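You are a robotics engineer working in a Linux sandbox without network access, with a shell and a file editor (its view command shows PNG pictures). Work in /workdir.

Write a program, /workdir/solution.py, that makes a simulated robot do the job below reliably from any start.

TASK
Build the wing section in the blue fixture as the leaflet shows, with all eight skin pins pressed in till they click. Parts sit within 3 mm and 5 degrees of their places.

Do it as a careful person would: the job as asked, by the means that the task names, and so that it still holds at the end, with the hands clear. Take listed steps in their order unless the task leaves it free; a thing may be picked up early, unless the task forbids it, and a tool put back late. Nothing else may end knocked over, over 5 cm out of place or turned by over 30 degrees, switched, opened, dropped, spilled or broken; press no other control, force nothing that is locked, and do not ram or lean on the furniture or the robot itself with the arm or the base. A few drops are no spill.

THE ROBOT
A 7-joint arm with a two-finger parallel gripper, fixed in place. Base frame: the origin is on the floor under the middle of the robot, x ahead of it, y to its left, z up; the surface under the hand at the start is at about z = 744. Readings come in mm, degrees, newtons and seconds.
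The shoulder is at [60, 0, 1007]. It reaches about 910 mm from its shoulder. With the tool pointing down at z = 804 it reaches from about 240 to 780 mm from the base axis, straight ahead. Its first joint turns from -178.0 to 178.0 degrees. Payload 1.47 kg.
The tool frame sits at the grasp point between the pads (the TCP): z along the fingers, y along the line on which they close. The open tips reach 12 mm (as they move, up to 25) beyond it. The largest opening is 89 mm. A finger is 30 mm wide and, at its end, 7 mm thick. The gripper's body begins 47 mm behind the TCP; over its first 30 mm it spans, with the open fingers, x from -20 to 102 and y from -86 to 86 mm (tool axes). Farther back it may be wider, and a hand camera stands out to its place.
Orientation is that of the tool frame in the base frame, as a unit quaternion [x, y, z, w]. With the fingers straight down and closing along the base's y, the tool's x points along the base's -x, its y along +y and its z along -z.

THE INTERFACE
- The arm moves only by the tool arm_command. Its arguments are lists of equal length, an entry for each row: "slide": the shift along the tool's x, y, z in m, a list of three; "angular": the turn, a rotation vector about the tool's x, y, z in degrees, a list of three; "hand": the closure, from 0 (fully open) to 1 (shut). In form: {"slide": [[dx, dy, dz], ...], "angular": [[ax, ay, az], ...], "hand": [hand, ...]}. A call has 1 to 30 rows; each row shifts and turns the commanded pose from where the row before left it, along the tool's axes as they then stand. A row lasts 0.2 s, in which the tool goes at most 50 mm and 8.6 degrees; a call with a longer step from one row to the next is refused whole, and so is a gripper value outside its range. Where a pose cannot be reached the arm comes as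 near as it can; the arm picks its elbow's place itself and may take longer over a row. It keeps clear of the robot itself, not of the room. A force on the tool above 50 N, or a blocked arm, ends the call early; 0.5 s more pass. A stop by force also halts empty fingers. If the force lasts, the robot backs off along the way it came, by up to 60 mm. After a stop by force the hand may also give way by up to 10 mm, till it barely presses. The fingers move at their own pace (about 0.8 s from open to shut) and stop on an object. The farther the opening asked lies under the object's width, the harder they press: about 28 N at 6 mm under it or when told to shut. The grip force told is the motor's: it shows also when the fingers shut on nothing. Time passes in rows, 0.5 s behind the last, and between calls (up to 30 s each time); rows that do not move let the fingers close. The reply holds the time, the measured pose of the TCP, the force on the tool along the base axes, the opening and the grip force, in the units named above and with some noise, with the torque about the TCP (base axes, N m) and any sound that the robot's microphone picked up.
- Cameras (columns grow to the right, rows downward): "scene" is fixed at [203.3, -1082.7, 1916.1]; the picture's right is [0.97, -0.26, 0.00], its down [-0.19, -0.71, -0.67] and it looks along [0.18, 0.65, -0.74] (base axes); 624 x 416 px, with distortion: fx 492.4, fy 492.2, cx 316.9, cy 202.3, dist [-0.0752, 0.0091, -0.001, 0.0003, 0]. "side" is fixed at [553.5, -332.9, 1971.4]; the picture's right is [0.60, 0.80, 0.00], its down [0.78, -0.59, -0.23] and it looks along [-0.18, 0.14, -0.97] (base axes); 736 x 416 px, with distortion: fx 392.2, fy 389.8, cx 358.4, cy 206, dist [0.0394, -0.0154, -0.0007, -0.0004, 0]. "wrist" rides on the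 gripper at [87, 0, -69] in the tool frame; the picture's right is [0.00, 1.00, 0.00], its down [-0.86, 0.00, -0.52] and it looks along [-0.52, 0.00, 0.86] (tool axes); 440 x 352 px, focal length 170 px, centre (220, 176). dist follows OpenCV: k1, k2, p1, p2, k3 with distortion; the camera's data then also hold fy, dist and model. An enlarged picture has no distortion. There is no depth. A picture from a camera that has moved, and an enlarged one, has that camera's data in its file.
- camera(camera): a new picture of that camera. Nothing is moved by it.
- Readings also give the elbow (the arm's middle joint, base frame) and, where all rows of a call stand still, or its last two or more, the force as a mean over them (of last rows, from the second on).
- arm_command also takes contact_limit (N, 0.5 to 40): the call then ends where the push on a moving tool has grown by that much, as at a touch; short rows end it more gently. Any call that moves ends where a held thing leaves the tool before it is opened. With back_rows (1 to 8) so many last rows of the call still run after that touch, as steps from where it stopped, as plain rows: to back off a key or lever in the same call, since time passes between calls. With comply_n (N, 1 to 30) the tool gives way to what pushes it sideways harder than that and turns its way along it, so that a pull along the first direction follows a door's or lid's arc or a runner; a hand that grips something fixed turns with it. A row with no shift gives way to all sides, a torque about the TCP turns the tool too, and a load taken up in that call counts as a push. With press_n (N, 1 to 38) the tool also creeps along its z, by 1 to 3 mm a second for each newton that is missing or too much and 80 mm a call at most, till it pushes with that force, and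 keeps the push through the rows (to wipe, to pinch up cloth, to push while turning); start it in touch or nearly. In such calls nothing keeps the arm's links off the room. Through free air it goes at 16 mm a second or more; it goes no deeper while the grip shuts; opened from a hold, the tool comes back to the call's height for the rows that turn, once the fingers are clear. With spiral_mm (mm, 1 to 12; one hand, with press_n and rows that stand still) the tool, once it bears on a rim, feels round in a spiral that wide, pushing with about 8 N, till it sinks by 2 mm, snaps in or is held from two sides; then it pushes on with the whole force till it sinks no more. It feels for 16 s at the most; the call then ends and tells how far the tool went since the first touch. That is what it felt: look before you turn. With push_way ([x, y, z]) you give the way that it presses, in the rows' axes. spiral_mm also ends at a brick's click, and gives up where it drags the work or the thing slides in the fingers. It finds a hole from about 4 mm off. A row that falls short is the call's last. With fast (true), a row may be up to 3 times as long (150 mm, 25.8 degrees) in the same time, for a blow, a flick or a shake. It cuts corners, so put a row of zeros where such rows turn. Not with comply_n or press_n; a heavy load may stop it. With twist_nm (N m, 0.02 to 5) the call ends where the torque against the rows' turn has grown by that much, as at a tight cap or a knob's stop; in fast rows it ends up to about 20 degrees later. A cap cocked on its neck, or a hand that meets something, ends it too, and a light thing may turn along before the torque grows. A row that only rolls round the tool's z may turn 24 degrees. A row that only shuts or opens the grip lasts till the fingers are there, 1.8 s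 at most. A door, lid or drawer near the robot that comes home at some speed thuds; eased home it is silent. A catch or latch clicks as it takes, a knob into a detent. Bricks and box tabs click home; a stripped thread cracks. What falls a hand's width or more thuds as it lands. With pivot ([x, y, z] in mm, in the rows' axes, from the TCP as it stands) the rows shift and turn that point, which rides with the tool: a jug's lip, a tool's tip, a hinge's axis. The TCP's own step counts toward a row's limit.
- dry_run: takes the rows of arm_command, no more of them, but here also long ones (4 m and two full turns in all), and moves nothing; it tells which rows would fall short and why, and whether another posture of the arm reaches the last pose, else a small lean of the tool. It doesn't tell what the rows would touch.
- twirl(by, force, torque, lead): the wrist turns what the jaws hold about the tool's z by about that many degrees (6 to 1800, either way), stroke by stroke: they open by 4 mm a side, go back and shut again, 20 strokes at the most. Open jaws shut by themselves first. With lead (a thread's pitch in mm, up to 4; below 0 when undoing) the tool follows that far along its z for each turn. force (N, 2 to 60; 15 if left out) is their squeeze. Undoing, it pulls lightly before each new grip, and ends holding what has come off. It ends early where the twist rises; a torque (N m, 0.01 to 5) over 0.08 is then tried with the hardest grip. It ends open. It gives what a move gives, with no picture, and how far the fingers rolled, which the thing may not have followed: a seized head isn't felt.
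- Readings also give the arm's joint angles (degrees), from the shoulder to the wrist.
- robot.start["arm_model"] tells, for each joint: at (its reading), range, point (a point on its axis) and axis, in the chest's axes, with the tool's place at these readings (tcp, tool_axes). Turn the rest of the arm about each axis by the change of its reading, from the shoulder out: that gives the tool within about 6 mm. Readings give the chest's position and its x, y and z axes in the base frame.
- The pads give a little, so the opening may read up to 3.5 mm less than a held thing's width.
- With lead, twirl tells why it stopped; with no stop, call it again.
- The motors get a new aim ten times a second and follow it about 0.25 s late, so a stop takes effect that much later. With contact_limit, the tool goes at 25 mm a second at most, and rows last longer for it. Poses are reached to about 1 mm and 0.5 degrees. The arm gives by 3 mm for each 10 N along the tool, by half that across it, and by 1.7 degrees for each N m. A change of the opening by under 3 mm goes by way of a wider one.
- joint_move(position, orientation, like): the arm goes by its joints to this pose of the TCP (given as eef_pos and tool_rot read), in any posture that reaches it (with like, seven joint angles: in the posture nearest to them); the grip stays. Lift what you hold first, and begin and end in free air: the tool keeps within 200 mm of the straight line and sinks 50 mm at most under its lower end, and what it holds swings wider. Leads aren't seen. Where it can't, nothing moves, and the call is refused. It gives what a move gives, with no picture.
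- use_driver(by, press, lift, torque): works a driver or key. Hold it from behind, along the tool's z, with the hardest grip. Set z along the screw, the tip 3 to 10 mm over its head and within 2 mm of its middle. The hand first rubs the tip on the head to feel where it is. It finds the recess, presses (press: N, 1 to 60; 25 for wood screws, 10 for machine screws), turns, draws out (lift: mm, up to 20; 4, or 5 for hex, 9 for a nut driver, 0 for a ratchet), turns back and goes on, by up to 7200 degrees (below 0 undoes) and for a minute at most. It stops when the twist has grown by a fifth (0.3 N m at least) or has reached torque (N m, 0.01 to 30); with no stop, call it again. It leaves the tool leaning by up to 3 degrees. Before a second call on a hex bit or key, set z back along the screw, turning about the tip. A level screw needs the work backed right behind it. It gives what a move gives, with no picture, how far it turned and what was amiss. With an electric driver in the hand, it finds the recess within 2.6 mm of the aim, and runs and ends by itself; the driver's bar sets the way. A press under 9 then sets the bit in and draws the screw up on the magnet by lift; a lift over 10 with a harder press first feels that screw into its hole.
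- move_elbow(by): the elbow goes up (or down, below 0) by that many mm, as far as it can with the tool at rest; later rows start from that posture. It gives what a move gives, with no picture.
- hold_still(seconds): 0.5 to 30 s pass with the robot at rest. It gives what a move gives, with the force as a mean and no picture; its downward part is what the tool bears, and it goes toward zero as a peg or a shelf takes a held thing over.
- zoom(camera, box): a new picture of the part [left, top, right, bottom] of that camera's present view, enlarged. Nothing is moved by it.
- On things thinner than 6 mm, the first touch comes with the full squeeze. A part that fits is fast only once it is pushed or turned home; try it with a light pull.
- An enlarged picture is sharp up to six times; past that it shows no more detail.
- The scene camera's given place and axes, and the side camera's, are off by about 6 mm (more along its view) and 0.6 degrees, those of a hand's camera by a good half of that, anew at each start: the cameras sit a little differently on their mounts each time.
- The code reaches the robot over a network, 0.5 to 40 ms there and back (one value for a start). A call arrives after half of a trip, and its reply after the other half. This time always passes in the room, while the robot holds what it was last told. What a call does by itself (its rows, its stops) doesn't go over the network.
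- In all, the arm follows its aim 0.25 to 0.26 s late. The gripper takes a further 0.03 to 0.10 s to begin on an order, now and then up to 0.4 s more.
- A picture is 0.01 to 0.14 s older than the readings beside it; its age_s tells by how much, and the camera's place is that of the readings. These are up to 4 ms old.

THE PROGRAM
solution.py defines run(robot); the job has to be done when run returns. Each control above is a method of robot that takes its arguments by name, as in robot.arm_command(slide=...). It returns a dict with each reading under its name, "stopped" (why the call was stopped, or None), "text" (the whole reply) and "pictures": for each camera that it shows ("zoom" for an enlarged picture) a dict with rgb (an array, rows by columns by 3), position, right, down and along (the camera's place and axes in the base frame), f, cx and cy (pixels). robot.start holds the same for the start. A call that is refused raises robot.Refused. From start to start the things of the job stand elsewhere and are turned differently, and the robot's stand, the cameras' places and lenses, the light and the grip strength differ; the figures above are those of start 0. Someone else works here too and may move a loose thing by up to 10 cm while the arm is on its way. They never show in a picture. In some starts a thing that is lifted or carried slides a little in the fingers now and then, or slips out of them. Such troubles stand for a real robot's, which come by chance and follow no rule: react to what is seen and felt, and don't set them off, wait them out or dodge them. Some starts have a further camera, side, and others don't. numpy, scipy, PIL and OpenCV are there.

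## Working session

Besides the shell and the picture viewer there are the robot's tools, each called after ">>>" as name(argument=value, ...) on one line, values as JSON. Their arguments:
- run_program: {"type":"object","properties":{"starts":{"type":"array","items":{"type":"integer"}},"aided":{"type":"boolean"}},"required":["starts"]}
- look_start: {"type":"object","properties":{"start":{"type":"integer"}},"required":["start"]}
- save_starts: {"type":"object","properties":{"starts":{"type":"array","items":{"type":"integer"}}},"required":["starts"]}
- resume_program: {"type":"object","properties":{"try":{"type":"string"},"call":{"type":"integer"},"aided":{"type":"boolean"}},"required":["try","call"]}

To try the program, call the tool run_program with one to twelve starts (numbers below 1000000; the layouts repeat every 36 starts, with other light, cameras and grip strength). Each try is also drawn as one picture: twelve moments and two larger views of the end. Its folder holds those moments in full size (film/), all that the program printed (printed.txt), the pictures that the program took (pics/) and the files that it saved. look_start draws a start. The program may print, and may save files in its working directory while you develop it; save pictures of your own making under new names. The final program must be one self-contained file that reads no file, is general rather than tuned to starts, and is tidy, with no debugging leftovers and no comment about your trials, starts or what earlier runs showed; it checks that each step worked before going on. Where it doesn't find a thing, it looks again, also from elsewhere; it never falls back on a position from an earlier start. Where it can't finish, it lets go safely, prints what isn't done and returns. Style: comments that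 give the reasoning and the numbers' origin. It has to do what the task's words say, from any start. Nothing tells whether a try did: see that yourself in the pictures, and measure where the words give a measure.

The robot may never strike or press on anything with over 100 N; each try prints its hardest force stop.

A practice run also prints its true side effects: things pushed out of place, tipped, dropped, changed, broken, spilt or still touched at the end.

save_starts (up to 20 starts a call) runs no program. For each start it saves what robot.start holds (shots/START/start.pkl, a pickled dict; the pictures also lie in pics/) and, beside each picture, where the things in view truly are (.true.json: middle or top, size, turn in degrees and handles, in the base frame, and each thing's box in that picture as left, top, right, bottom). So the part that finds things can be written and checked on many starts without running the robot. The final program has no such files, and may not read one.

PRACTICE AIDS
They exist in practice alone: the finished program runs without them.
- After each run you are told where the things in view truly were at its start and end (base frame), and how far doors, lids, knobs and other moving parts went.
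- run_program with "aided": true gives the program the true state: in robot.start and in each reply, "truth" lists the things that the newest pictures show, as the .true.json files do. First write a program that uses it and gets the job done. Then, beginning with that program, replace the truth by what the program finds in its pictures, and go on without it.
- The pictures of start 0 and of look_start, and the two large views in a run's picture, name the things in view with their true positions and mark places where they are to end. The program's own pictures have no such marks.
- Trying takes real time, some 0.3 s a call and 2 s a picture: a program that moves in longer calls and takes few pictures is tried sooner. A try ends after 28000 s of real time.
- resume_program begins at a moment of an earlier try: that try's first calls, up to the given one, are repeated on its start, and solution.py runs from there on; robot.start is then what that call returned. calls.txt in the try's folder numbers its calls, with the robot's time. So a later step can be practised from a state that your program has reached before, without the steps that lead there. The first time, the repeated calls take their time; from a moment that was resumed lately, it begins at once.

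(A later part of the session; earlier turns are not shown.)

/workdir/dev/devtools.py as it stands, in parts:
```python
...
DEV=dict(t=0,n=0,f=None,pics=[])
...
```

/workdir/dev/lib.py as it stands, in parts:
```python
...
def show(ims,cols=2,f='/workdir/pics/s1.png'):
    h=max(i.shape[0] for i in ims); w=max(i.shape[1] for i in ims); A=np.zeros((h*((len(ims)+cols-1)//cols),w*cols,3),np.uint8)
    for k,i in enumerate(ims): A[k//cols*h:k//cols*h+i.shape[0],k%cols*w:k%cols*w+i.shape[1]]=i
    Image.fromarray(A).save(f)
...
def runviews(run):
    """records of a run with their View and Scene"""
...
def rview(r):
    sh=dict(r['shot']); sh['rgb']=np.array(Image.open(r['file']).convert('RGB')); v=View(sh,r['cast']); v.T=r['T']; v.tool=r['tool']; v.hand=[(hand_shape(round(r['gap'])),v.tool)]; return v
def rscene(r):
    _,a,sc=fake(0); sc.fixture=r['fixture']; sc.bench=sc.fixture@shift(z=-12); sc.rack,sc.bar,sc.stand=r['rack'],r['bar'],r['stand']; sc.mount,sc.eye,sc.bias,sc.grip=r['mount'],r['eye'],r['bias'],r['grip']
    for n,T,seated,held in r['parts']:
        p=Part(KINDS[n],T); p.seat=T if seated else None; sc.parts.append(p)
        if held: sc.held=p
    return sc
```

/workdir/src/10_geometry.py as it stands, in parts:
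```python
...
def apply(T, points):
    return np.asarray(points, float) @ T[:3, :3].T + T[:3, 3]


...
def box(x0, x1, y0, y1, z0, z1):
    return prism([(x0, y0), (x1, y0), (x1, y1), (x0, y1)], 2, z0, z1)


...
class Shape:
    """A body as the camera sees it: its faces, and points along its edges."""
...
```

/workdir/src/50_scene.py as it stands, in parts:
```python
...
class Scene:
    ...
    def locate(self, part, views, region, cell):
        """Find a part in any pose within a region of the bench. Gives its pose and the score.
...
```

```bash
cd /workdir; for f in dev/devtools.py dev/lib.py dev/holds.py dev/t5.py dev/t6.py dev/slides.py dev/lg.sh dev/x_mix.py dev/t7.py dev/t8.py dev/t9.py; do echo "#### $f"; cat $f; done; ls runs | tail -40; du -sh runs; df -h /workdir | tail -1
```

```text
#### dev/devtools.py
# ---- dev only
import pickle,re
np.set_printoptions(suppress=True,linewidth=220,precision=2)
DEV=dict(t=0,n=0,f=None,pics=[])
def devlog(*a):
    s=re.sub(r'[ ()\[\]]+|\.(?=[,\]])',' ',' '.join(('%.2f'%x if isinstance(x,float) else str(x)) for x in a).replace('np.float64','').replace('array','')).replace(' ,',',')
    if DEV.get('echo'): print(s); return
    if DEV['f'] is None: DEV['f']=open('log.txt','w')
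    DEV['f'].write('%.1f %s\n'%(DEV['t'],s)); DEV['f'].flush()
def devnote(arm,r):
    DEV['t']=r['time_s']; DEV['truth']=r.get('truth')
    skip=('time_s','eef_pos','tool_rot','contact_force','wrist_torque','finger_gap','gripper_force','joint angles','elbow','chest position','chest axes',"joints allow a turn about the tool's z of",'mean force','stops so far')
    ex=[l for l in r['text'].split('\n') if l.split(':')[0] not in skip and 'as much as was asked' not in l]
    if ex: devlog('   TEXT',ex)
def devpic(scene,view,shot):
    DEV['n']+=1
    if scene.fixture is not None:
        pickle.dump(dict(t=DEV['t'],shot={k:v for k,v in shot.items() if k!='rgb'},T=view.T,tool=view.tool,gap=scene.arm.gap,cast=view.cast,fixture=scene.fixture,rack=scene.rack,bar=scene.bar,stand=scene.stand,
          parts=[(p.kind.name,p.T,p.seat is not None,p is scene.held) for p in scene.parts],grip=scene.grip,mount=scene.mount,eye=scene.eye,bias=scene.bias,n=DEV['n']),open('views.pkl','ab'))
def devtruth(job,part,T=None):
    T=part.T if T is None else T
    L=[t for t in DEV.get('truth') or [] if t['name'].split()[-1].replace('panel','skin')==part.kind.name]
    if L:
        c=apply(T,{'rib':(11.3,0,25),'spar':(0,0,18),'stringer':(0,0,0),'skin':(0,0,14.5),'pin':(0,0,11.4)}[part.kind.name])
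        t=min(L,key=lambda t:norm(t['centre']-c)); devlog('      truth-est',T[:3,:3].T@(t['centre']-c),t['yaw'],t['tilt'])
def devgrasp(job,g):
    direct=g.purpose=='seat'
    F=inv(job.scene.fixture); d=offset(g.grip.T,g.grip.start)
    devlog('plan' if direct else str(g.purpose).upper(), g.part.kind.name, apply(F,g.part.T[:3,3]).round(), 'grip', g.grip.T[:3,3].round(), 'z', g.grip.T[:3,2].round(1), 'w', g.grip.width, 'roll', round(norm(d[3:])), 'slant', round(float(slant(-g.above(0)[:3,2]))), 'open', round(g.opening), 'cost', float(g.cost), *(() if direct or g.goal is None else ('drag' if g.grip.drag else 'carry', apply(F,g.goal[:3,3]).round())))
DROP=dict(p={},most={},n={},last=None,limit=1500)
def devstop(job,kind):
    if DEV['t']>DROP['limit']: print('DEV TIME LIMIT'); return True
    names=[k.name for k in STEPS]
    return DROP['last'] and names.index(kind.name)>names.index(DROP['last'])
def devdrop(job,where,route=None):
    if 'rng' not in DROP: DROP['rng']=np.random.default_rng(int(abs(np.sum(job.robot.start['pictures']['wrist']['rgb'].astype(np.int64))))+DROP.get('salt',0))
    part=job.scene.held
    if part is None or part.kind.name not in DROP['p']: return
    name=part.kind.name
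    if DROP['n'].get(name,0)>=DROP['most'].get(name,1): return
    if id(part) in DROP.setdefault('done',[]) or DROP['rng'].random()>DROP['p'][name]*(0.6 if where=='lift' else 1): return
    arm=job.arm; DROP['n'][name]=DROP['n'].get(name,0)+1; DROP['done'].append(id(part))
    if route:
        s=DROP['rng'].uniform(.05,1); q=arm.joints+s*(route[0][1]-arm.joints); T=arm.forward(q)[0]; arm.swing(T,q)
    devlog('DROP',part.kind.name,where,apply(inv(job.scene.fixture),(arm.T@job.scene.grip)[:3,3]).round())
    arm.fingers(job.width+DROP['rng'].uniform(3,8)); arm.fingers(0); job.check_hold()
#### dev/lib.py
import glob,pickle,time,sys
for f in sorted(glob.glob("/workdir/src/*.py"))+["/workdir/dev/devtools.py"]: exec(compile(open(f).read(),f,"exec"))
DEV["echo"]=True
from PIL import Image
np.set_printoptions(suppress=True,linewidth=200,precision=2)
def meta(s): return pickle.load(open(f'/workdir/runs/009_start{s}/meta.pkl','rb'))
def draw(v,bodies,z=2,others=(),box=None):
    im=cv2.resize(v.rgb.clip(0,255).astype(np.uint8),None,fx=z,fy=z,interpolation=cv2.INTER_CUBIC)
    hid=cv2.dilate(v.render(list(others)+v.hand)[0],np.ones((3,3)))
    for sh,T in bodies:
        k,n,found,w=v.edges(sh,T,hid,2.5); uv=v.project(apply(T,sh.points[k])); e=np.sum((found-uv)*n,1)
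        for p,ee,ww in zip(uv,e,w):
            c=(0,255,0) if abs(ee)<0.8 and ww>0.2 else (255,0,255) if ww>0.2 else (255,255,0)
            cv2.circle(im,(int((p[0]*z-.5)*16),int((p[1]*z-.5)*16)),12,c,-1,cv2.LINE_AA,4)
    return im if box is None else im[box[1]*z:box[3]*z,box[0]*z:box[2]*z]
def show(ims,cols=2,f='/workdir/pics/s1.png'):
    h=max(i.shape[0] for i in ims); w=max(i.shape[1] for i in ims); A=np.zeros((h*((len(ims)+cols-1)//cols),w*cols,3),np.uint8)
    for k,i in enumerate(ims): A[k//cols*h:k//cols*h+i.shape[0],k%cols*w:k%cols*w+i.shape[1]]=i
    Image.fromarray(A).save(f)
def W0(M):
    ribs=[t for m in M[:6] for t in m['truth'] if t['name']=='wing rib']; yaw=ribs[0]['yaw']+90
    c=np.unique([t['centre'] for t in ribs],axis=0).mean(0)
    T=pose(c)@turn('z',yaw)@shift(-1,-265.5,0); T[2,3]=752; return T
import json
X0=nudge(np.array([-0.28,-0.55,-4.63,-0.058,0.026,-0.171]))
def load(f,E=X0):
    if not f.endswith('png'): f=glob.glob(f'/workdir/runs/{f[:3]}_start0/pics/{f[4:]}_*.png')[0]
    c=json.load(open(f[:-4]+'.json')); c['rgb']=np.array(Image.open(f).convert('RGB')); v=View(c); v.T=v.T@E; return v
def fitdims(make,par,sets,free,eye,search=(2.5,)*6,sig=2.0,others=()):
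    # sets: list of [T, views]
    names=list(par); x0=np.array([par[n] for n in names],float); x=x0.copy(); n=len(x); moved=np.zeros((len(sets),12))
    pr=1/np.maximum(np.r_[free,eye],1e-4)**2; Es=[np.eye(4) for _ in sets]
    for reach in search:
        sh=make(**dict(zip(names,x))); D=[]
        for i in range(n):
            for eps in (1e-4,-1e-4):
                y=x.copy(); y[i]+=eps; P=make(**dict(zip(names,y))).points
                if P.shape==sh.points.shape: break
            D.append((P-sh.points)/eps)
        D=np.array(D); N=n+12*len(sets); H=np.zeros((N,N)); b=np.zeros(N); es=[]
        for si,(T,V) in enumerate(sets):
            for v in V:
                hid=cv2.dilate(v.render(list(others)+v.hand)[0],np.ones((3,3)))
                k,normal,found,weight=v.edges(sh,T,hid,reach); C=inv(v.T)@T; Q=apply(C,sh.points[k])
                if not len(k): continue
                g=v.f/Q[:,2:]*np.c_[normal,-np.sum(normal*Q[:,:2],1)/Q[:,2]]; h=g@C[:3,:3]
                J=np.zeros((len(k),N)); J[:,:n]=np.einsum('nkd,kd->kn',D[:,k],h)
                J[:,n+12*si:n+12*si+12]=np.c_[h,np.radians(np.cross(sh.points[k],h)),-g,-np.radians(np.cross(Q,g))]
                e=np.sum(normal*(found-v.pixels(Q)),1); w=weight/(1+(e/(reach/2.5))**2)**2/0.3**2; es.append(e[weight>0.2])
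                H+=J.T@(w[:,None]*J); b+=J.T@(w*e)
        P=np.r_[np.full(n,1/sig**2),np.tile(pr,len(sets))]; H+=np.diag(P); b-=P*np.r_[x-x0,moved.ravel()]
        d=np.linalg.solve(H,b); x+=d[:n]; dd=d[n:].reshape(-1,12); moved+=dd
        for si,S in enumerate(sets):
            S[0]=S[0]@nudge(dd[si,:6]); Es[si]=Es[si]@nudge(dd[si,6:])
            for v in S[1]: v.T=v.T@nudge(dd[si,6:])
    e=np.concatenate(es); sd=np.sqrt(np.diag(np.linalg.inv(H)))[:n]
    print({k:(round(a,2),round(s,2)) for k,a,s in zip(names,x.tolist(),sd.tolist())},'med',np.median(abs(e)).round(3),'in',np.mean(abs(e)<0.8).round(2))
    return dict(zip(names,x)),sh,Es
try: CAL=pickle.load(open('/workdir/dev/cal.pkl','rb'))
except Exception: CAL={}
def cv(s,tag,n=None):
    out=[]
    for m in meta(s):
        if m['tag'].startswith(tag):
            v=View(m['pic'],CAL[s][2]); v.T=v.T@CAL[s][1]; v.m=m; v.tool=pose(m['p'],m['R']); out.append(v)
    return out if n is None else out[n]
def l0(n): 
    v=load(n,CAL[0][1]); v.cast=CAL[0][2]; return v
def layout(s):
    th=[]
    for c in ('scene','side','wrist'):
        try: th+=json.load(open(f'/workdir/shots/{s}/pics/000_{c}.true.json'))['things']
        except Exception: pass
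    U={(t['name'],)+tuple(t['centre']):t for t in th}; th=list(U.values())
    ribs=[t for t in th if t['name']=='wing rib']; yaw=ribs[0]['yaw']+90
    T=pose(np.mean([t['centre'] for t in ribs],0))@turn('z',yaw)@shift(-1,-265.5,0); T[2,3]=752
    return T,yaw,th
def ortho(v,T,xr,yr,z=0,s=1.,grid=50):
    x=np.arange(xr[1],xr[0],-1/s); y=np.arange(yr[1],yr[0],-1/s)
    P=np.stack(np.broadcast_arrays(x[:,None],y[None],z),-1); uv=v.project(apply(T,P)); im=(sample(v.rgb,uv)*v.inside(uv)[...,None]).astype(np.uint8)
    if grid:
        for a in np.arange(np.ceil(xr[0]/grid)*grid,xr[1],grid): r=int((xr[1]-a)*s); im[r:r+1,::3]=(255,0,255); cv2.putText(im,'%d'%a,(1,r),0,.35,(255,255,0))
        for a in np.arange(np.ceil(yr[0]/grid)*grid,yr[1],grid): r=int((yr[1]-a)*s); im[::3,r:r+1]=(255,0,255); cv2.putText(im,'%d'%a,(r,10),0,.35,(255,255,0))
    return im
class FakeRobot:
    def __init__(s,n): s.start=pickle.load(open(f'/workdir/shots/{n}/start.pkl','rb'))
def fake(n):
    r=FakeRobot(n); a=Arm(r); return r,a,Scene(r,a)
KINDS={k.name:k for k in STEPS}
def runviews(run):
    """records of a run with their View and Scene"""
    import os
    d=f'/workdir/runs/{run}'; R=[]; f=open(d+'/views.pkl','rb')
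    while True:
        try: R.append(pickle.load(f))
        except EOFError: break
    files=sorted(p for p in glob.glob(d+'/pics/*.png') if not os.path.basename(p).startswith('000'))
    for r in R: r['file']=files[r['n']-1] if r['n']<=len(files) else None
    return R
def rview(r):
    sh=dict(r['shot']); sh['rgb']=np.array(Image.open(r['file']).convert('RGB')); v=View(sh,r['cast']); v.T=r['T']; v.tool=r['tool']; v.hand=[(hand_shape(round(r['gap'])),v.tool)]; return v
def rscene(r):
    _,a,sc=fake(0); sc.fixture=r['fixture']; sc.bench=sc.fixture@shift(z=-12); sc.rack,sc.bar,sc.stand=r['rack'],r['bar'],r['stand']; sc.mount,sc.eye,sc.bias,sc.grip=r['mount'],r['eye'],r['bias'],r['grip']
    for n,T,seated,held in r['parts']:
        p=Part(KINDS[n],T); p.seat=T if seated else None; sc.parts.append(p)
        if held: sc.held=p
    return sc
#### dev/holds.py
exec(open('dev/lib.py').read())
CEN={'rib':(11.3,0,25),'spar':(0,0,18),'stringer':(0,0,0),'skin':(0,0,14.5),'pin':(0,0,11.4)}
def holds(run,kinds,times=None):
    L=[l.split() for l in open(f'runs/{run}/log.txt')]; H={}
    for i,l in enumerate(L[:-1]):
        if l[1]=='hold' and L[i+1][1]=='truth-est': H[float(l[0])]=(np.array(l[2:8],float),float(l[8]),np.array(L[i+1][2:5],float),L[i+1][-1])
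    for r in runviews(run):
        t=round(r['t'],1); held=[p for p in r['parts'] if p[3]]
        if t in H and held and held[0][0] in kinds and (times is None or t in times) and norm(H[t][2])<30:
            v=rview(r); sc=rscene(r); d,score,err,tilt=H[t]; pads,before=v.tool@shift(z=18),v.tool@sc.grip
            T=pads@nudge(d)@inv(pads)@before; c=apply(T,CEN[held[0][0]])+T[:3,:3]@err
            yield t,v,sc,pads,before,c,score,err,tilt
CASES=[('011_start17',(88.3,)),('012_start37',(109.1,)),('012_start44',(238.9,159.7)),('013_start48',(241.3,258.8)),('013_start49',(344.8,348.6,350.7,339.1,318.0))]
if __name__=='__main__':
  ims=[]
  for run,times in CASES:
    for t,v,sc,pads,before,c,score,err,tilt in holds(run,('rib',),times):
        part=sc.held; others=sc.bodies([part]); local=inv(pads)@before; shape=RIB.shape.placed(local); out=[]
        for dz in (0,5,10,15):
          for ry in (0,-5,5):
            f,s,_=fit(shape,pads@nudge(np.array([0,0,dz,0,ry,0.])),[v],(3,.3,4,.15,3,.15),others,(8,4,2.5,2.5,2.5)); T=f@local
            out.append((round(float(s),2),(T[:3,:3].T@(c-apply(T,CEN['rib'])))[[0,2]].round(1),round(float(slant(T[:3,2]))),f))
        out.sort(key=lambda o:-o[0]); print(run,t,'f',round(v.f),'old',score,err[[0,2]],tilt,'|',*[' '.join(map(str,o[:3]))+';' for o in out[:5]])
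        if t in (348.6,241.3): ims.append(draw(v,[(shape,out[0][3])],3,others,(150,0,290,352)))
  show(ims,2)
#### dev/t5.py
exec(open('dev/lib.py').read())
def rjob(run,k=-1):
    R=runviews(run)
    if isinstance(k,float): k=min(range(len(R)),key=lambda i:abs(R[i]['t']-k))
    sc=rscene(R[k]); job=Job(FakeRobot(0)); sc.arm=job.arm; job.scene=sc; sc.extent=(-202,380,-612,582)
    for p in sc.parts:
        if p.kind is RIB and p.seat is None: p.rest=min([sc.rack@s for s in SLOTS],key=lambda T:norm(offset(T,p.T)))
        if p.kind is PIN and p.seat is None: p.rest=min([sc.bar@s for s in SOCKETS],key=lambda T:norm(offset(T,p.T)))
    return job,sc
def sim(job,kind,n=6):
    "play the planner with ideal outcomes"
    sc=job.scene; sc.held=None
    for _ in range(n):
        if not job.open_seats(kind): print('done'); return
        seat=job.open_seats(kind)[0]; t=time.time()
        try: g=job.choose(kind,seat)
        except GiveUp as e: print('GIVEUP',round(time.time()-t)); return
        print('%4.1f'%(time.time()-t),end=' '); devgrasp(job,g); p=g.part; p.T=g.goal; p.tried.append(g.grip.cost)
        if g.purpose=='seat': p.seat=g.goal
        if g.purpose!='aside' or slant(p.T[:3,2])<1 and kind not in (RIB,PIN): p.rest=p.T
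def setT(sc,p,xyz,z):
    p.T=min([q for q in [p.T]],key=id)
if __name__=='__main__':
    for a in sys.argv[1:]:
        run,t,kind=a.split(':'); print('==',a); job,sc=rjob(run,float(t)); sim(job,KINDS[kind],9)
#### dev/t6.py
exec(open('dev/lib.py').read())
ims=[]
for run in sys.argv[1:]:
    run,k=(run.split(':')+['-2'])[:2]
    R=runviews(run); ims.append(np.array(Image.open(R[int(k)]['file']).convert('RGB')))
show(ims,2)
#### dev/slides.py
import glob,sys,re
for f in sorted(sum((glob.glob(f'runs/{p}*/log.txt') for p in sys.argv[1:]),[])):
    L=[l.split() for l in open(f)]; kind=None; last=None; n=0; drop=-9; ev=[]
    for i,l in enumerate(L):
        if l[1] in('plan','ASIDE','STAND'): kind=l[2]; grip=' '.join(l[l.index('w')+1:l.index('w')+6:2]) if 'w' in l else ''
        if l[1]=='grasped': n+=1; last=None; tg=float(l[0])
        if l[1]=='DROP': drop=float(l[0])
        if l[1]=='SETBACK' and ('slipped' in l or 'left' in l) and float(l[0])-drop>6: ev.append(f'   SLIP {l[0]} #{n} {kind} {grip} +{float(l[0])-tg:.1f}s')
        if l[1]=='hold' and L[i+1][1]=='truth-est':
            h=[float(x) for x in l[2:9]]; e=[float(x) for x in L[i+1][2:5]]
            if last is not None and (max(abs(a-b) for a,b in zip(e,last))>3.5 or max(abs(h[0]),abs(h[2]))>3.5): ev.append(f'   slide {l[0]} #{n} {kind} {grip} +{float(l[0])-tg:.1f}s meas {h[0]} {h[2]} {h[4]} sc {h[6]} err {e} tilt {L[i+1][-1]}')
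            last=e
    print(f.split('/')[1],n,end='\n' if ev else '; '); 
    if ev: print('\n'.join(ev[:8]))
#### dev/lg.sh
#!/bin/bash
# usage: lg.sh run_start  [grep -E pattern]
sed -e 's/stopped in row \([0-9]*\): the force on the tool changed.*/STOP/' /workdir/runs/$1/log.txt | grep -E "${2:-.}" | cut -c1-${3:-170}
#### dev/x_mix.py
DROP.update(p=dict(rib=0.2,spar=0.45,stringer=0.3,skin=0.4,pin=0.2), most=dict(pin=2))
#### dev/t7.py
exec(open('dev/t5.py').read().split("if __name__")[0])
job,sc=rjob('012_start39',92.); sc.held=None; arm=job.arm
part=sc.strays()[0]; seat=job.open_seats(RIB)[0]; tg=job.targets(part,seat); print([(t[3],apply(inv(sc.fixture),t[0][:3,3]).round()) for t in tg], sc.on_fixture(part))
print([(p.kind.name,apply(inv(sc.fixture),p.T[:3,3]).round()[:2]) for p in sc.parts if p.kind not in (RIB,PIN)], apply(inv(sc.fixture),sc.stand[:3,3]), heading(sc.stand[:,0]))
relief=sc.relief(sc.bench,700,[part]); g=next(job.grasps([part],RIB.handles)); from collections import Counter; C=Counter(); n=0
for path in job.places_for(g):
    goal=path[-1]; T=goal@g.grip.T; pts=apply(goal,RIB.shape.points)
    r='stretch' if not arm.stretches_to(T) else 'bench' if not sc.on_bench(pts,40) else 'room' if relief.room(pts,15)<=-1 else 'hand' if relief.room(hand_points(T,g.opening),0)<=-1 else 'reach' if not arm.reaches(T) else 'ok'
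    C[r]+=1
    if r=='ok' and n<14:
        n+=1; h=Part(RIB,goal); G=list(job.grasps([h],RIB.grips,[part])); old=part.T; part.T=goal; G2=list(job.grasps([part],RIB.grips)); part.T=old
        print(apply(inv(sc.fixture),goal[:3,3]).round(),goal[:3,2].round(1),[(x.grip.cost,x.opening) for x in G],len(G2),bool(job.plan({h:tg},[part])))
print(C)
#### dev/t8.py
exec(open('dev/t5.py').read().split("if __name__")[0])
# last hunted pose of a run, taken from the log
import re
def logged(run,n=-1):
    L=[l for l in open(f'runs/{run}/log.txt') if ' hunt ' in l][n].split(); return float(L[0]),np.array(L[3:6],float),np.array(L[6:9],float)
run='012_start47'; t,p,z=logged(run); job,sc=rjob(run); part=[q for q in sc.parts if q.kind is RIB and q.seat is None and abs(apply(inv(sc.fixture),q.T[:3,3])[1])<130][0]
x=np.array([-np.cos(np.radians(38)),-np.sin(np.radians(38)),0]); zf=sc.fixture[:3,:3].T@z; zf=unit(zf*(1,1,0)); print(zf)
for s in (1,-1):
    job,sc=rjob(run); part=[q for q in sc.parts if q.kind is RIB and q.seat is None and abs(apply(inv(sc.fixture),q.T[:3,3])[1])<130][0]
    x=s*np.cross(zf,(0,0,1)); part.T=sc.fixture@pose(p,np.c_[x,np.cross(zf,x),zf]); print(x); sim(job,RIB)
#### dev/t9.py
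exec(open('dev/lib.py').read())
R=runviews('012_start44'); ims=[]
for t in (106.9,154.4,159.7,171.8):
    k=min(range(len(R)),key=lambda i:abs(R[i]['t']-t)); r=R[k]; v=rview(r); sc=rscene(r); part=sc.held
    pads,before=v.tool@shift(z=18),v.tool@sc.grip; others=sc.bodies([part]); local=inv(pads)@before; shape=RIB.shape.placed(local)
    out=[]
    for dx in (-26,-13,0,13,26):
      for dz,ry in ((0,0),(5,0),(0,-6),(5,-6),(0,6)):
        f,score,_=fit(shape,pads@nudge(np.array([dx,0,dz,0,ry,0.])),[v],(3,.3,2,.15,2,.15),others,(4,2.5,2.5,2.5)); out.append((round(score,2),offset(pads,f)[[0,2,4]].round(1),f))
    out.sort(key=lambda o:-o[0]); print(t,[o[:2] for o in out[:7]])
    ims.append(draw(v,[(shape,out[0][2])],1,others))
show(ims,2)
009_start1
009_start13
009_start2
009_start4
009_start7
009_start8
010_start0
010_start1
010_start2
010_start8
011_start1
011_start17
011_start2
011_start4
011_start5
011_start8
012_start36
012_start37
012_start38
012_start39
012_start40
012_start41
012_start42
012_start43
012_start44
012_start45
012_start46
012_start47
013_start48
013_start49
013_start50
013_start51
013_start52
013_start53
013_start54
013_start55
013_start72
013_start77
013_start80
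013_start83
1.2G	runs
/dev/vda        252G  2.6G   79G   4% /
```

```bash
cd /workdir; python3 dev/slides.py 010 011 012 013 | grep -v "slide.*pin" | cut -c1-170
```

```text
010_start0 18
010_start1 8; 010_start2 10; 010_start8 6; 011_start1 18
011_start17 5
   slide 88.3 #2 rib  +5.1s meas 0.84 0.19 0.85 sc 0.87 err [0.4, 0.01, -4.02] tilt 3
   SLIP 137.4 #4 rib  +2.6s
011_start2 18
011_start4 18
011_start5 8; 011_start8 19
012_start36 8; 012_start37 6
   slide 109.1 #3 rib 6 0 0 +8.4s meas 3.34 -0.4 -0.37 sc 0.77 err [-4.59, 0.44, -2.66] tilt 0
012_start38 5; 012_start39 5; 012_start40 7; 012_start41 90
   SLIP 1198.5 #24 rib 50 0 1 +1.5s
   SLIP 3675.6 #67 rib 50 0 1 +3.7s
012_start42 7; 012_start43 7; 012_start44 9
   slide 159.7 #3 rib 6 30 60 +5.3s meas -12.99 4.33 -7.57 sc 0.71 err [13.63, -0.26, -1.7] tilt 19
   SLIP 194.3 #3 rib 6 30 60 +39.9s
   slide 238.9 #4 rib 6 0 3 +3.6s meas -0.85 1.75 -1.51 sc 0.64 err [1.26, -0.42, -12.82] tilt 0
012_start45 7; 012_start46 7; 012_start47 4; 013_start48 9
   SLIP 57.5 #1 rib 6 0 0 +5.1s
   slide 241.3 #6 rib 6 0 0 +4.8s meas -4.3 8.36 4.58 sc 0.76 err [5.69, 0.34, -7.95] tilt 0
   slide 258.8 #6 rib 6 0 0 +22.3s meas 2.63 5.23 0.48 sc 0.89 err [-1.33, 0.1, -1.16] tilt 0
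013_start49 13
   SLIP 134.7 #3 rib 27.20 0 50 +5.6s
   SLIP 269.0 #6 rib 6 0 0 +2.5s
   slide 348.6 #8 rib 6 0 0 +9.5s meas -0.66 -0.43 0.42 sc 0.75 err [2.67, -0.49, -11.56] tilt 1
   SLIP 431.8 #9 rib 6 0 0 +4.0s
013_start50 21
013_start51 8; 013_start52 9; 013_start53 26
013_start54 24
   slide 460.8 #13 skin 22 0 2 +5.5s meas -0.36 6.15 -0.46 sc 0.86 err [-0.68, 1.03, -1.72] tilt 1
013_start55 14
   SLIP 106.5 #2 rib 6 0 33 +2.6s
   SLIP 204.4 #5 rib 6 0 0 +4.3s
   SLIP 470.8 #12 spar 14 40 36 +2.9s
   SLIP 543.8 #14 spar 14 0 0 +2.9s
013_start72 8; 013_start77 24
013_start80 13
   SLIP 234.7 #6 rib 6 0 0 +3.8s
   SLIP 511.5 #12 spar 14 12 19 +4.2s
013_start83 22
```

```bash
cd /workdir; for s in 51 52 55 72 77 80; do echo "== $s"; dev/lg.sh 013_start$s "DROP|SETBACK|hunt|blob|truth" | awk '/DROP spar/{f=1} f' | head -14 | cut -c1-150; done
```

```text
== 51
249.9 DROP spar travel 39. -223. 85  
251.9 SETBACK the spar slipped out of the fingers
266.3  blob 5676 39. -224. -11  0.01 -0. 1. 0.77
266.3  blob 5676 39. -221. 34  0.08 -0.24 -0.97 0.48
266.3  blob 5676 50. -223. 25  -0.01 0.01 -1. 0.61
266.3  blob 402 8. -134. -18  0.1 0.92 0.37 0.09
266.3  blob 402 -4. -110. -15  -0.01 -1. -0.07 0.00
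266.3  blob 402 -28. -135. -12  0.13 0.87 -0.48 0.03
266.3  blob 10 103. -113. -6  -0.47 -0.77 -0.43 0.15
266.3  blob 10 114. -149. -11  -0. 0.91 0.4 0.21
266.3  blob 10 99. -102. -25  0.36 -0.87 -0.33 0.11
285.4  blob 3965 39. -224. 25  -0. 0. -1  0.63
285.4  blob 3965 39. -224. 25  -0. 0. -1  0.64
285.4  blob 3965 39. -224. 25  -0. 0. -1  0.64
== 52
303.2 DROP spar lift -47. -178. 85  
305.4 SETBACK the spar slipped out of the fingers
319.1  blob 4341 -50. -179. 27  0.08 0.49 -0.87 0.51
319.1  blob 4341 -50. -179. 27  0.08 0.49 -0.87 0.52
319.1  blob 4341 -49. -179. 22  0.05 0.34 0.94 0.42
319.1  blob 159 -122. 13. 127  0.19 -0. -0.98 0.41
319.1  blob 159 -143. -50. 107  0.98 0.01 -0.22 0.30
319.1  blob 159 -115. -40. 124  -0.04 0.04 -1. 0.37
319.1  blob 20 123. -105. -89  0.41 0.78 0.48 0.15
319.1  blob 20 112. -114. -59  0.84 0.36 0.41 0.11
319.1  blob 20 127. -79. -53  -0.12 -0.85 -0.51 0.12
338.1  blob 3650 -49. -178. 24  -0. -0. -1  0.62
338.1  blob 3650 -49. -178. 24  -0. -0. -1  0.62
338.1  blob 3650 -31. -181. 23  -0. -0. -1  0.55
== 55
361.7 DROP spar travel 52. -118. 85  
363.7 SETBACK the spar slipped out of the fingers
377.2  blob 14230 110. -116. 19  0.59 -0.48 0.65 0.68
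377.2  blob 14230 131. -134. 41  -0.6 0.48 -0.64 0.62
377.2  blob 14230 110. -116. 19  0.59 -0.48 0.65 0.68
377.2  blob 373 -30. -154. 7  0.39 0.33 -0.86 0.50
377.2  blob 373 -23. -159. 9  0.21 0.45 -0.87 0.37
377.2  blob 373 -21. -159. -5  0.29 0.86 -0.43 0.34
377.2  blob 83 -99. -27. -35  -0.09 -0.01 1. 0.27
377.2  blob 83 -113. -28. -6  0.83 -0. -0.56 0.32
377.2  blob 83 -105. -17. 6  0.79 -0. -0.61 0.24
396.7  blob 13902 109. -115. 16  0.6 -0.5 0.62 0.68
396.7  blob 13902 109. -115. 16  0.6 -0.5 0.62 0.68
396.7  blob 13902 131. -133. 38  -0.6 0.5 -0.62 0.63
== 72
252.0 DROP spar travel 17. -209. 87  
254.1 SETBACK the spar slipped out of the fingers
268.4  blob 6462 17. -207. 33  0.07 -0.17 -0.98 0.53
268.4  blob 6462 14. -208. 21  0.03 0.34 0.94 0.54
268.4  blob 6462 14. -208. 21  0.03 0.34 0.94 0.53
268.4  blob 110 -92. -132. 13  0.45 0.28 -0.85 0.26
268.4  blob 110 -132. -93. -9  -0.41 -0.49 0.77 0.25
268.4  blob 110 -139. -95. -17  -0.14 -0.17 0.98 0.24
268.4  blob 24 84. -120. -24  0.67 -0.14 0.73 0.22
268.4  blob 24 99. -130. -30  0.53 0.14 0.83 0.23
268.4  blob 24 122. -133. -7  -0.82 0.36 -0.44 0.21
286.4  blob 5688 18. -209. 24  0.01 0.01 -1. 0.65
286.4  blob 5688 18. -209. 24  0.01 0.01 -1. 0.65
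286.4  blob 5688 18. -209. 24  0.01 0.01 -1. 0.65
== 77
247.9 DROP spar lift -57. -244. 85  
249.9 SETBACK the spar slipped out of the fingers
264.0  blob 4175 -58. -246. 24  -0. 0. -1  0.64
264.0  blob 4175 -58. -246. 24  -0. 0. -1  0.64
264.0  blob 4175 -57. -247. 27  -0.05 0.46 -0.89 0.49
264.0  blob 172 -43. -154. -10  0.63 0.46 0.62 0.23
264.0  blob 172 -40. -151. -29  0.15 0.14 0.98 0.19
264.0  blob 172 -37. -137. -28  0.69 0.61 0.4 0.12
264.0  blob 265 115. 5. 18  -0.99 -0.11 -0.09 0.22
264.0  blob 265 92. -28. -2  0.45 -0.15 0.88 0.22
264.0  blob 265 85. -31. 14  0.98 0.1 -0.15 0.20
282.5  blob 3213 -57. -246. 24  0. -0.01 -1. 0.59
282.5  blob 3213 -57. -246. 24  0. -0.01 -1. 0.59
282.5  blob 3213 -99. -251. 24  0. 0.03 -1. 0.55
== 80
450.7 DROP spar lift 44. -181. 85  
452.7 SETBACK the spar slipped out of the fingers
467.0  blob 5176 42. -181. 24  -0. -0. -1  0.66
467.0  blob 5176 42. -181. 24  -0. -0. -1  0.66
467.0  blob 5176 42. -181. 24  -0. -0. -1  0.66
467.0  blob 18 92. -123. -49  1. -0.05 -0.01 0.20
467.0  blob 18 98. -121. -34  0.92 -0.39 -0.07 0.16
467.0  blob 18 107. -109. -17  0.26 -0.9 -0.35 0.15
467.0  blob 12 44. -169. 56  -0.02 -0.35 -0.93 0.44
467.0  blob 12 45. -177. 55  0.11 -0.1 -0.99 0.39
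467.0  blob 12 43. -181. 22  -0.07 0.08 0.99 0.39
487.2  blob 4095 43. -181. 24  0. 0. -1  0.63
487.2  blob 4095 43. -181. 24  0. 0. -1  0.64
487.2  blob 4095 43. -181. 24  0. 0. -1  0.64
```

```bash
cd /workdir; cat > dev/u1.py <<'E'
exec(open('dev/t5.py').read().split("if __name__")[0])
def huntviews(run,t):
    R=runviews(run); k=min(range(len(R)),key=lambda i:abs(R[i]['t']-t)); return [rview(r) for r in R[k-3:k+1]],R[k]
if __name__=='__main__':
    run,t=sys.argv[1].split(':'); V,r=huntviews(run,float(t))
    show([cv2.resize(v.rgb.astype(np.uint8),None,fx=1.6,fy=1.6,interpolation=cv2.INTER_CUBIC) for v in V],2)
E
python3 dev/u1.py 013_start51:285.4
```

```text
(no output)
```

View /workdir/pics/s1.png

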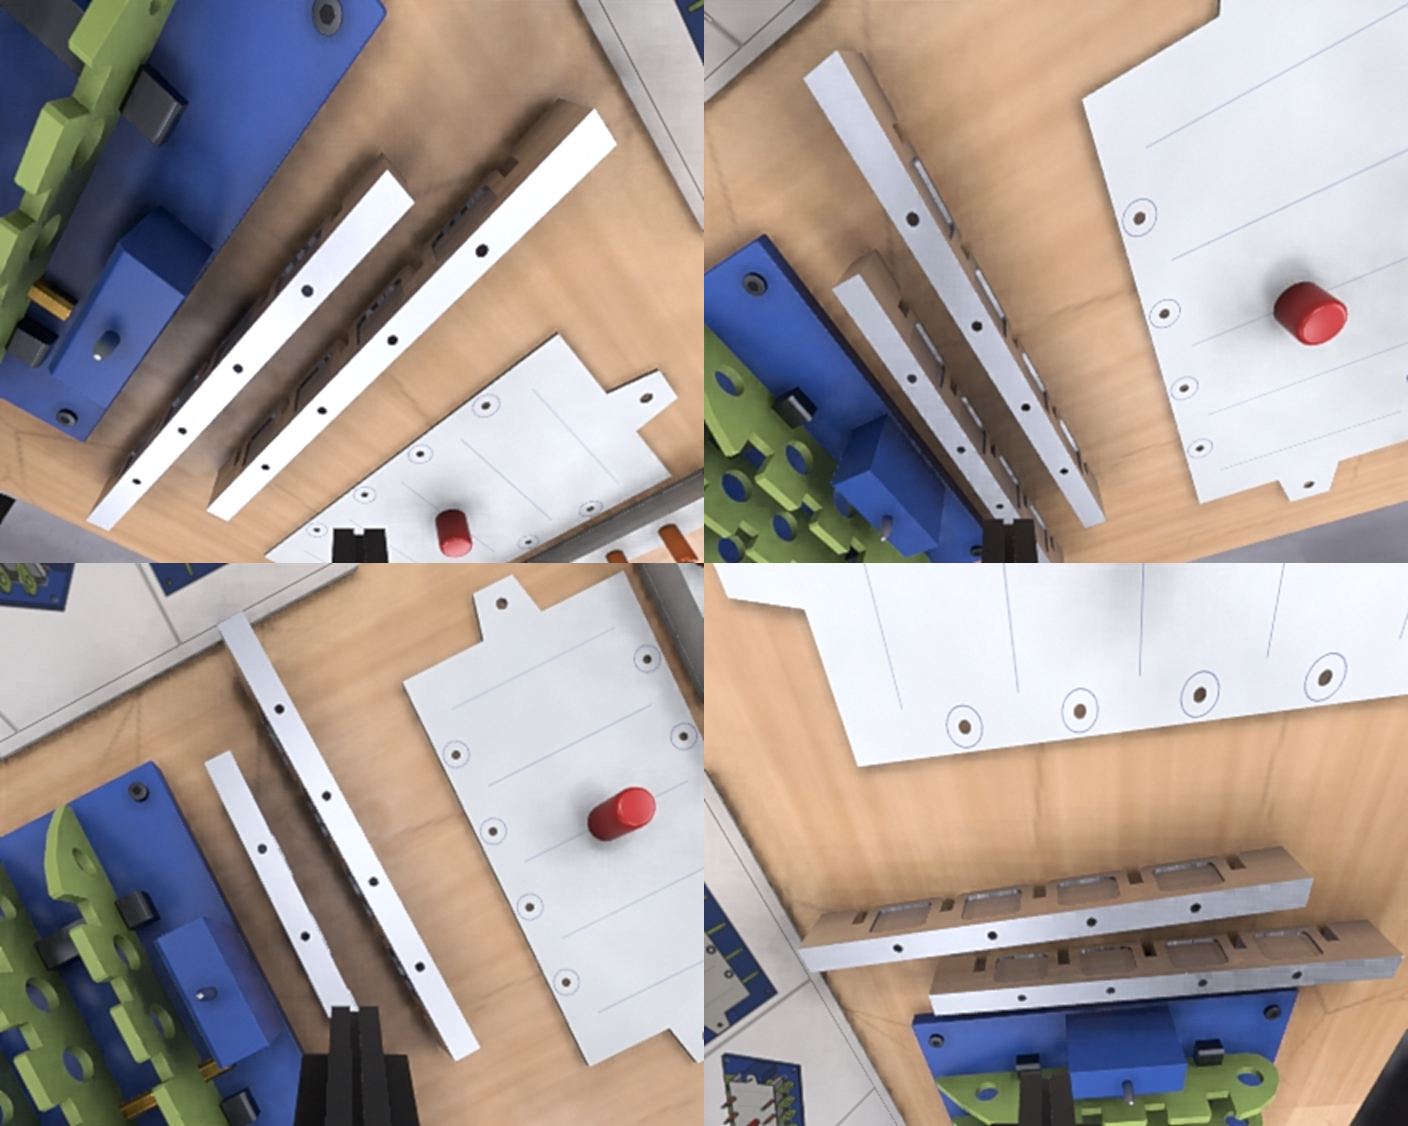

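```bash
cd /workdir; cat > dev/hunts.py <<'E'
exec(open('dev/t5.py').read().split("if __name__")[0])
CEN={'rib':(11.3,0,25),'spar':(0,0,18),'stringer':(0,0,0),'skin':(0,0,14.5),'pin':(0,0,11.4)}
def hunts(pat,kinds):
    for f in sorted(glob.glob(f'runs/{pat}*/log.txt')):
        run=f.split('/')[1]; L=[l.split() for l in open(f)]; R=None; n=0
        for i,l in enumerate(L[:-1]):
            if l[1]=='hunt' and l[2] in kinds and n<5:
                n+=1; R=R or runviews(run); t=float(l[0]); k=max(j for j in range(len(R)) if R[j]['t']<=t+.06)
                sc=rscene(R[k]); sc.extent=(-202,380,-612,582); x0,x1,y0,y1=sc.extent; far=2000
                sc.beyond=Shape([(None, box(*sides, -1, 0)) for sides in ((-far, x0 + 8, -far, far), (x1 - 8, far, -far, far),(-far, far, -far, y0 + 8), (-far, far, y1 - 8, far))])
                p=np.array(l[3:6],float); z=np.array(l[6:9],float); tr=L[i+1][2:] if L[i+1][1]=='truth-est' else None
                # the lost part: the one that changes in the next record
                nxt=R[min(k+1,len(R)-1)]['parts']; ch=[j for j,(a,b) in enumerate(zip(R[k]['parts'],nxt)) if a[0]==l[2] and not np.allclose(a[1],b[1])]
                if not ch: ch=[max((j for j,a in enumerate(R[k]['parts']) if a[0]==l[2] and not a[2]),key=lambda j:R[k]['parts'][j][1][2,3])]
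                part=sc.parts[ch[0]]; part.lost=True; sc.held=None
                yield run,t,sc,part,[rview(r) for r in R[k-3:k+1]],[rview(r) for r in R[k-7:k-3]],p,z,float(l[9]),tr
if __name__=='__main__':
    ims=[]
    for run,t,sc,part,close,far,p,z,score,tr in hunts(sys.argv[1],sys.argv[2].split(',')):
        DEV['echo']=False; DEV['f']=open('/dev/null','w'); kind=part.kind; r=50 if kind is PIN else 150
        m=p+z*(18 if kind is SPAR else 12); t0=time.time()
        T,s=sc.locate(part,close,(m[0]-r,m[0]+r,m[1]-r,m[1]+r),2 if kind is PIN else 3)
        print(run,t,kind.name,'old',p.round(),z.round(1),score,'truth',tr and ' '.join(tr),'| new',apply(inv(sc.fixture),T[:3,3]).round(),T[:3,2].round(2),round(s,2),'%.1fs'%(time.time()-t0),flush=True)
E
python3 dev/hunts.py 013 spar
```

```text
013_start48 350.4 spar old [  44. -162.   -5.] [ 0.8 -0.6 -0. ] 0.81 truth 0.58 -0.51 0.26 51.00 90 | new [  44. -162.   -5.] [ 0.78 -0.63  0.  ] 0.81 5.1s
013_start49 571.1 spar old [143. -20.  -1.] [ 1.  -0.1 -0.1] 0.72 truth -0.18 1.8 0.89 86.00 90 | new [143. -20.  -1.] [ 0.99 -0.07 -0.13] 0.71 5.0s
013_start50 290.0 spar old [  33. -220.  -12.] [-0.  0.  1.] 0.74 truth 0.07 -0.2 0.08 43.00 0 | new [  33. -220.   24.] [-0.  0. -1.] 0.61 5.5s
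013_start51 285.4 spar old [  39. -224.   24.] [-0. -0. -1.] 0.64 truth 0.01 -0.15 -0.65 2.00 0 | new [  44. -224.  -12.] [0. 0. 1.] 0.66 5.1s
013_start52 338.1 spar old [ -49. -178.   24.] [ 0.  0. -1.] 0.62 truth -0.67 -0.49 -0.04 -9.00 0 | new [ -49. -178.   24.] [ 0.  0. -1.] 0.62 6.0s
013_start55 396.7 spar old [ 109. -115.   16.] [ 0.6 -0.5  0.6] 0.68 truth 0.26 4.68 -0.93 41.00 77 | new [ 108. -114.   19.] [ 0.67 -0.73  0.11] 0.78 5.7s
013_start55 451.0 spar old [ 108. -112.   17.] [ 0.7 -0.7  0.2] 0.89 truth -0.55 -0.39 0.36 40.00 77 | new [ 108. -111.   18.] [ 0.66 -0.74  0.14] 0.8 5.1s
013_start55 500.7 spar old [ 118. -115.   14.] [-0.3  0.6  0.7] 0.89 truth 0.34 -0.25 0.06 40.00 43 | new [ 118. -115.   14.] [-0.32  0.6   0.73] 0.89 2.1s
013_start55 575.9 spar old [  60. -168.   24.] [ 0. -0. -1.] 0.67 truth 0.08 0.41 -0.7 7.00 0 | new [  59. -168.  -12.] [ 0. -0.  1.] 0.8 4.1s
013_start72 286.4 spar old [  18. -209.   24.] [-0. -0. -1.] 0.65 truth 0.43 -0.65 -0.13 -5.00 0 | new [  18. -209.   24.] [ 0. -0. -1.] 0.65 6.6s
013_start77 282.5 spar old [ -57. -246.   24.] [ 0. -0. -1.] 0.59 truth -0.34 -0.33 -0.1 -173.00 0 | new [ -57. -246.   24.] [-0.  0. -1.] 0.59 5.4s
013_start77 336.3 spar old [ -64. -246.  -12.] [-0.  0.  1.] 0.65 truth -7.32 0.85 0.1 -173.00 0 | new [ -76. -248.  -12.] [0. 0. 1.] 0.63 4.9s
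013_start80 487.2 spar old [  43. -181.   24.] [ 0. -0. -1.] 0.64 truth 0.54 -0.12 0.48 -4.00 0 | new [  42. -181.  -12.] [0. 0. 1.] 0.75 4.8s
013_start80 546.5 spar old [ 320. -410.  -12.] [ 0. -0.  1.] 0.75 truth -0.23 2.71 -0.48 -88.00 0 | new [ 320. -410.  -12.] [0. 0. 1.] 0.75 5.1s
013_start83 281.2 spar old [  34. -128.   48.] [0.2 1.  0.2] 0.87 truth 0.28 0.32 0.39 -12.00 81 | new [  34. -128.   48.] [0.24 0.96 0.15] 0.87 2.3s
```

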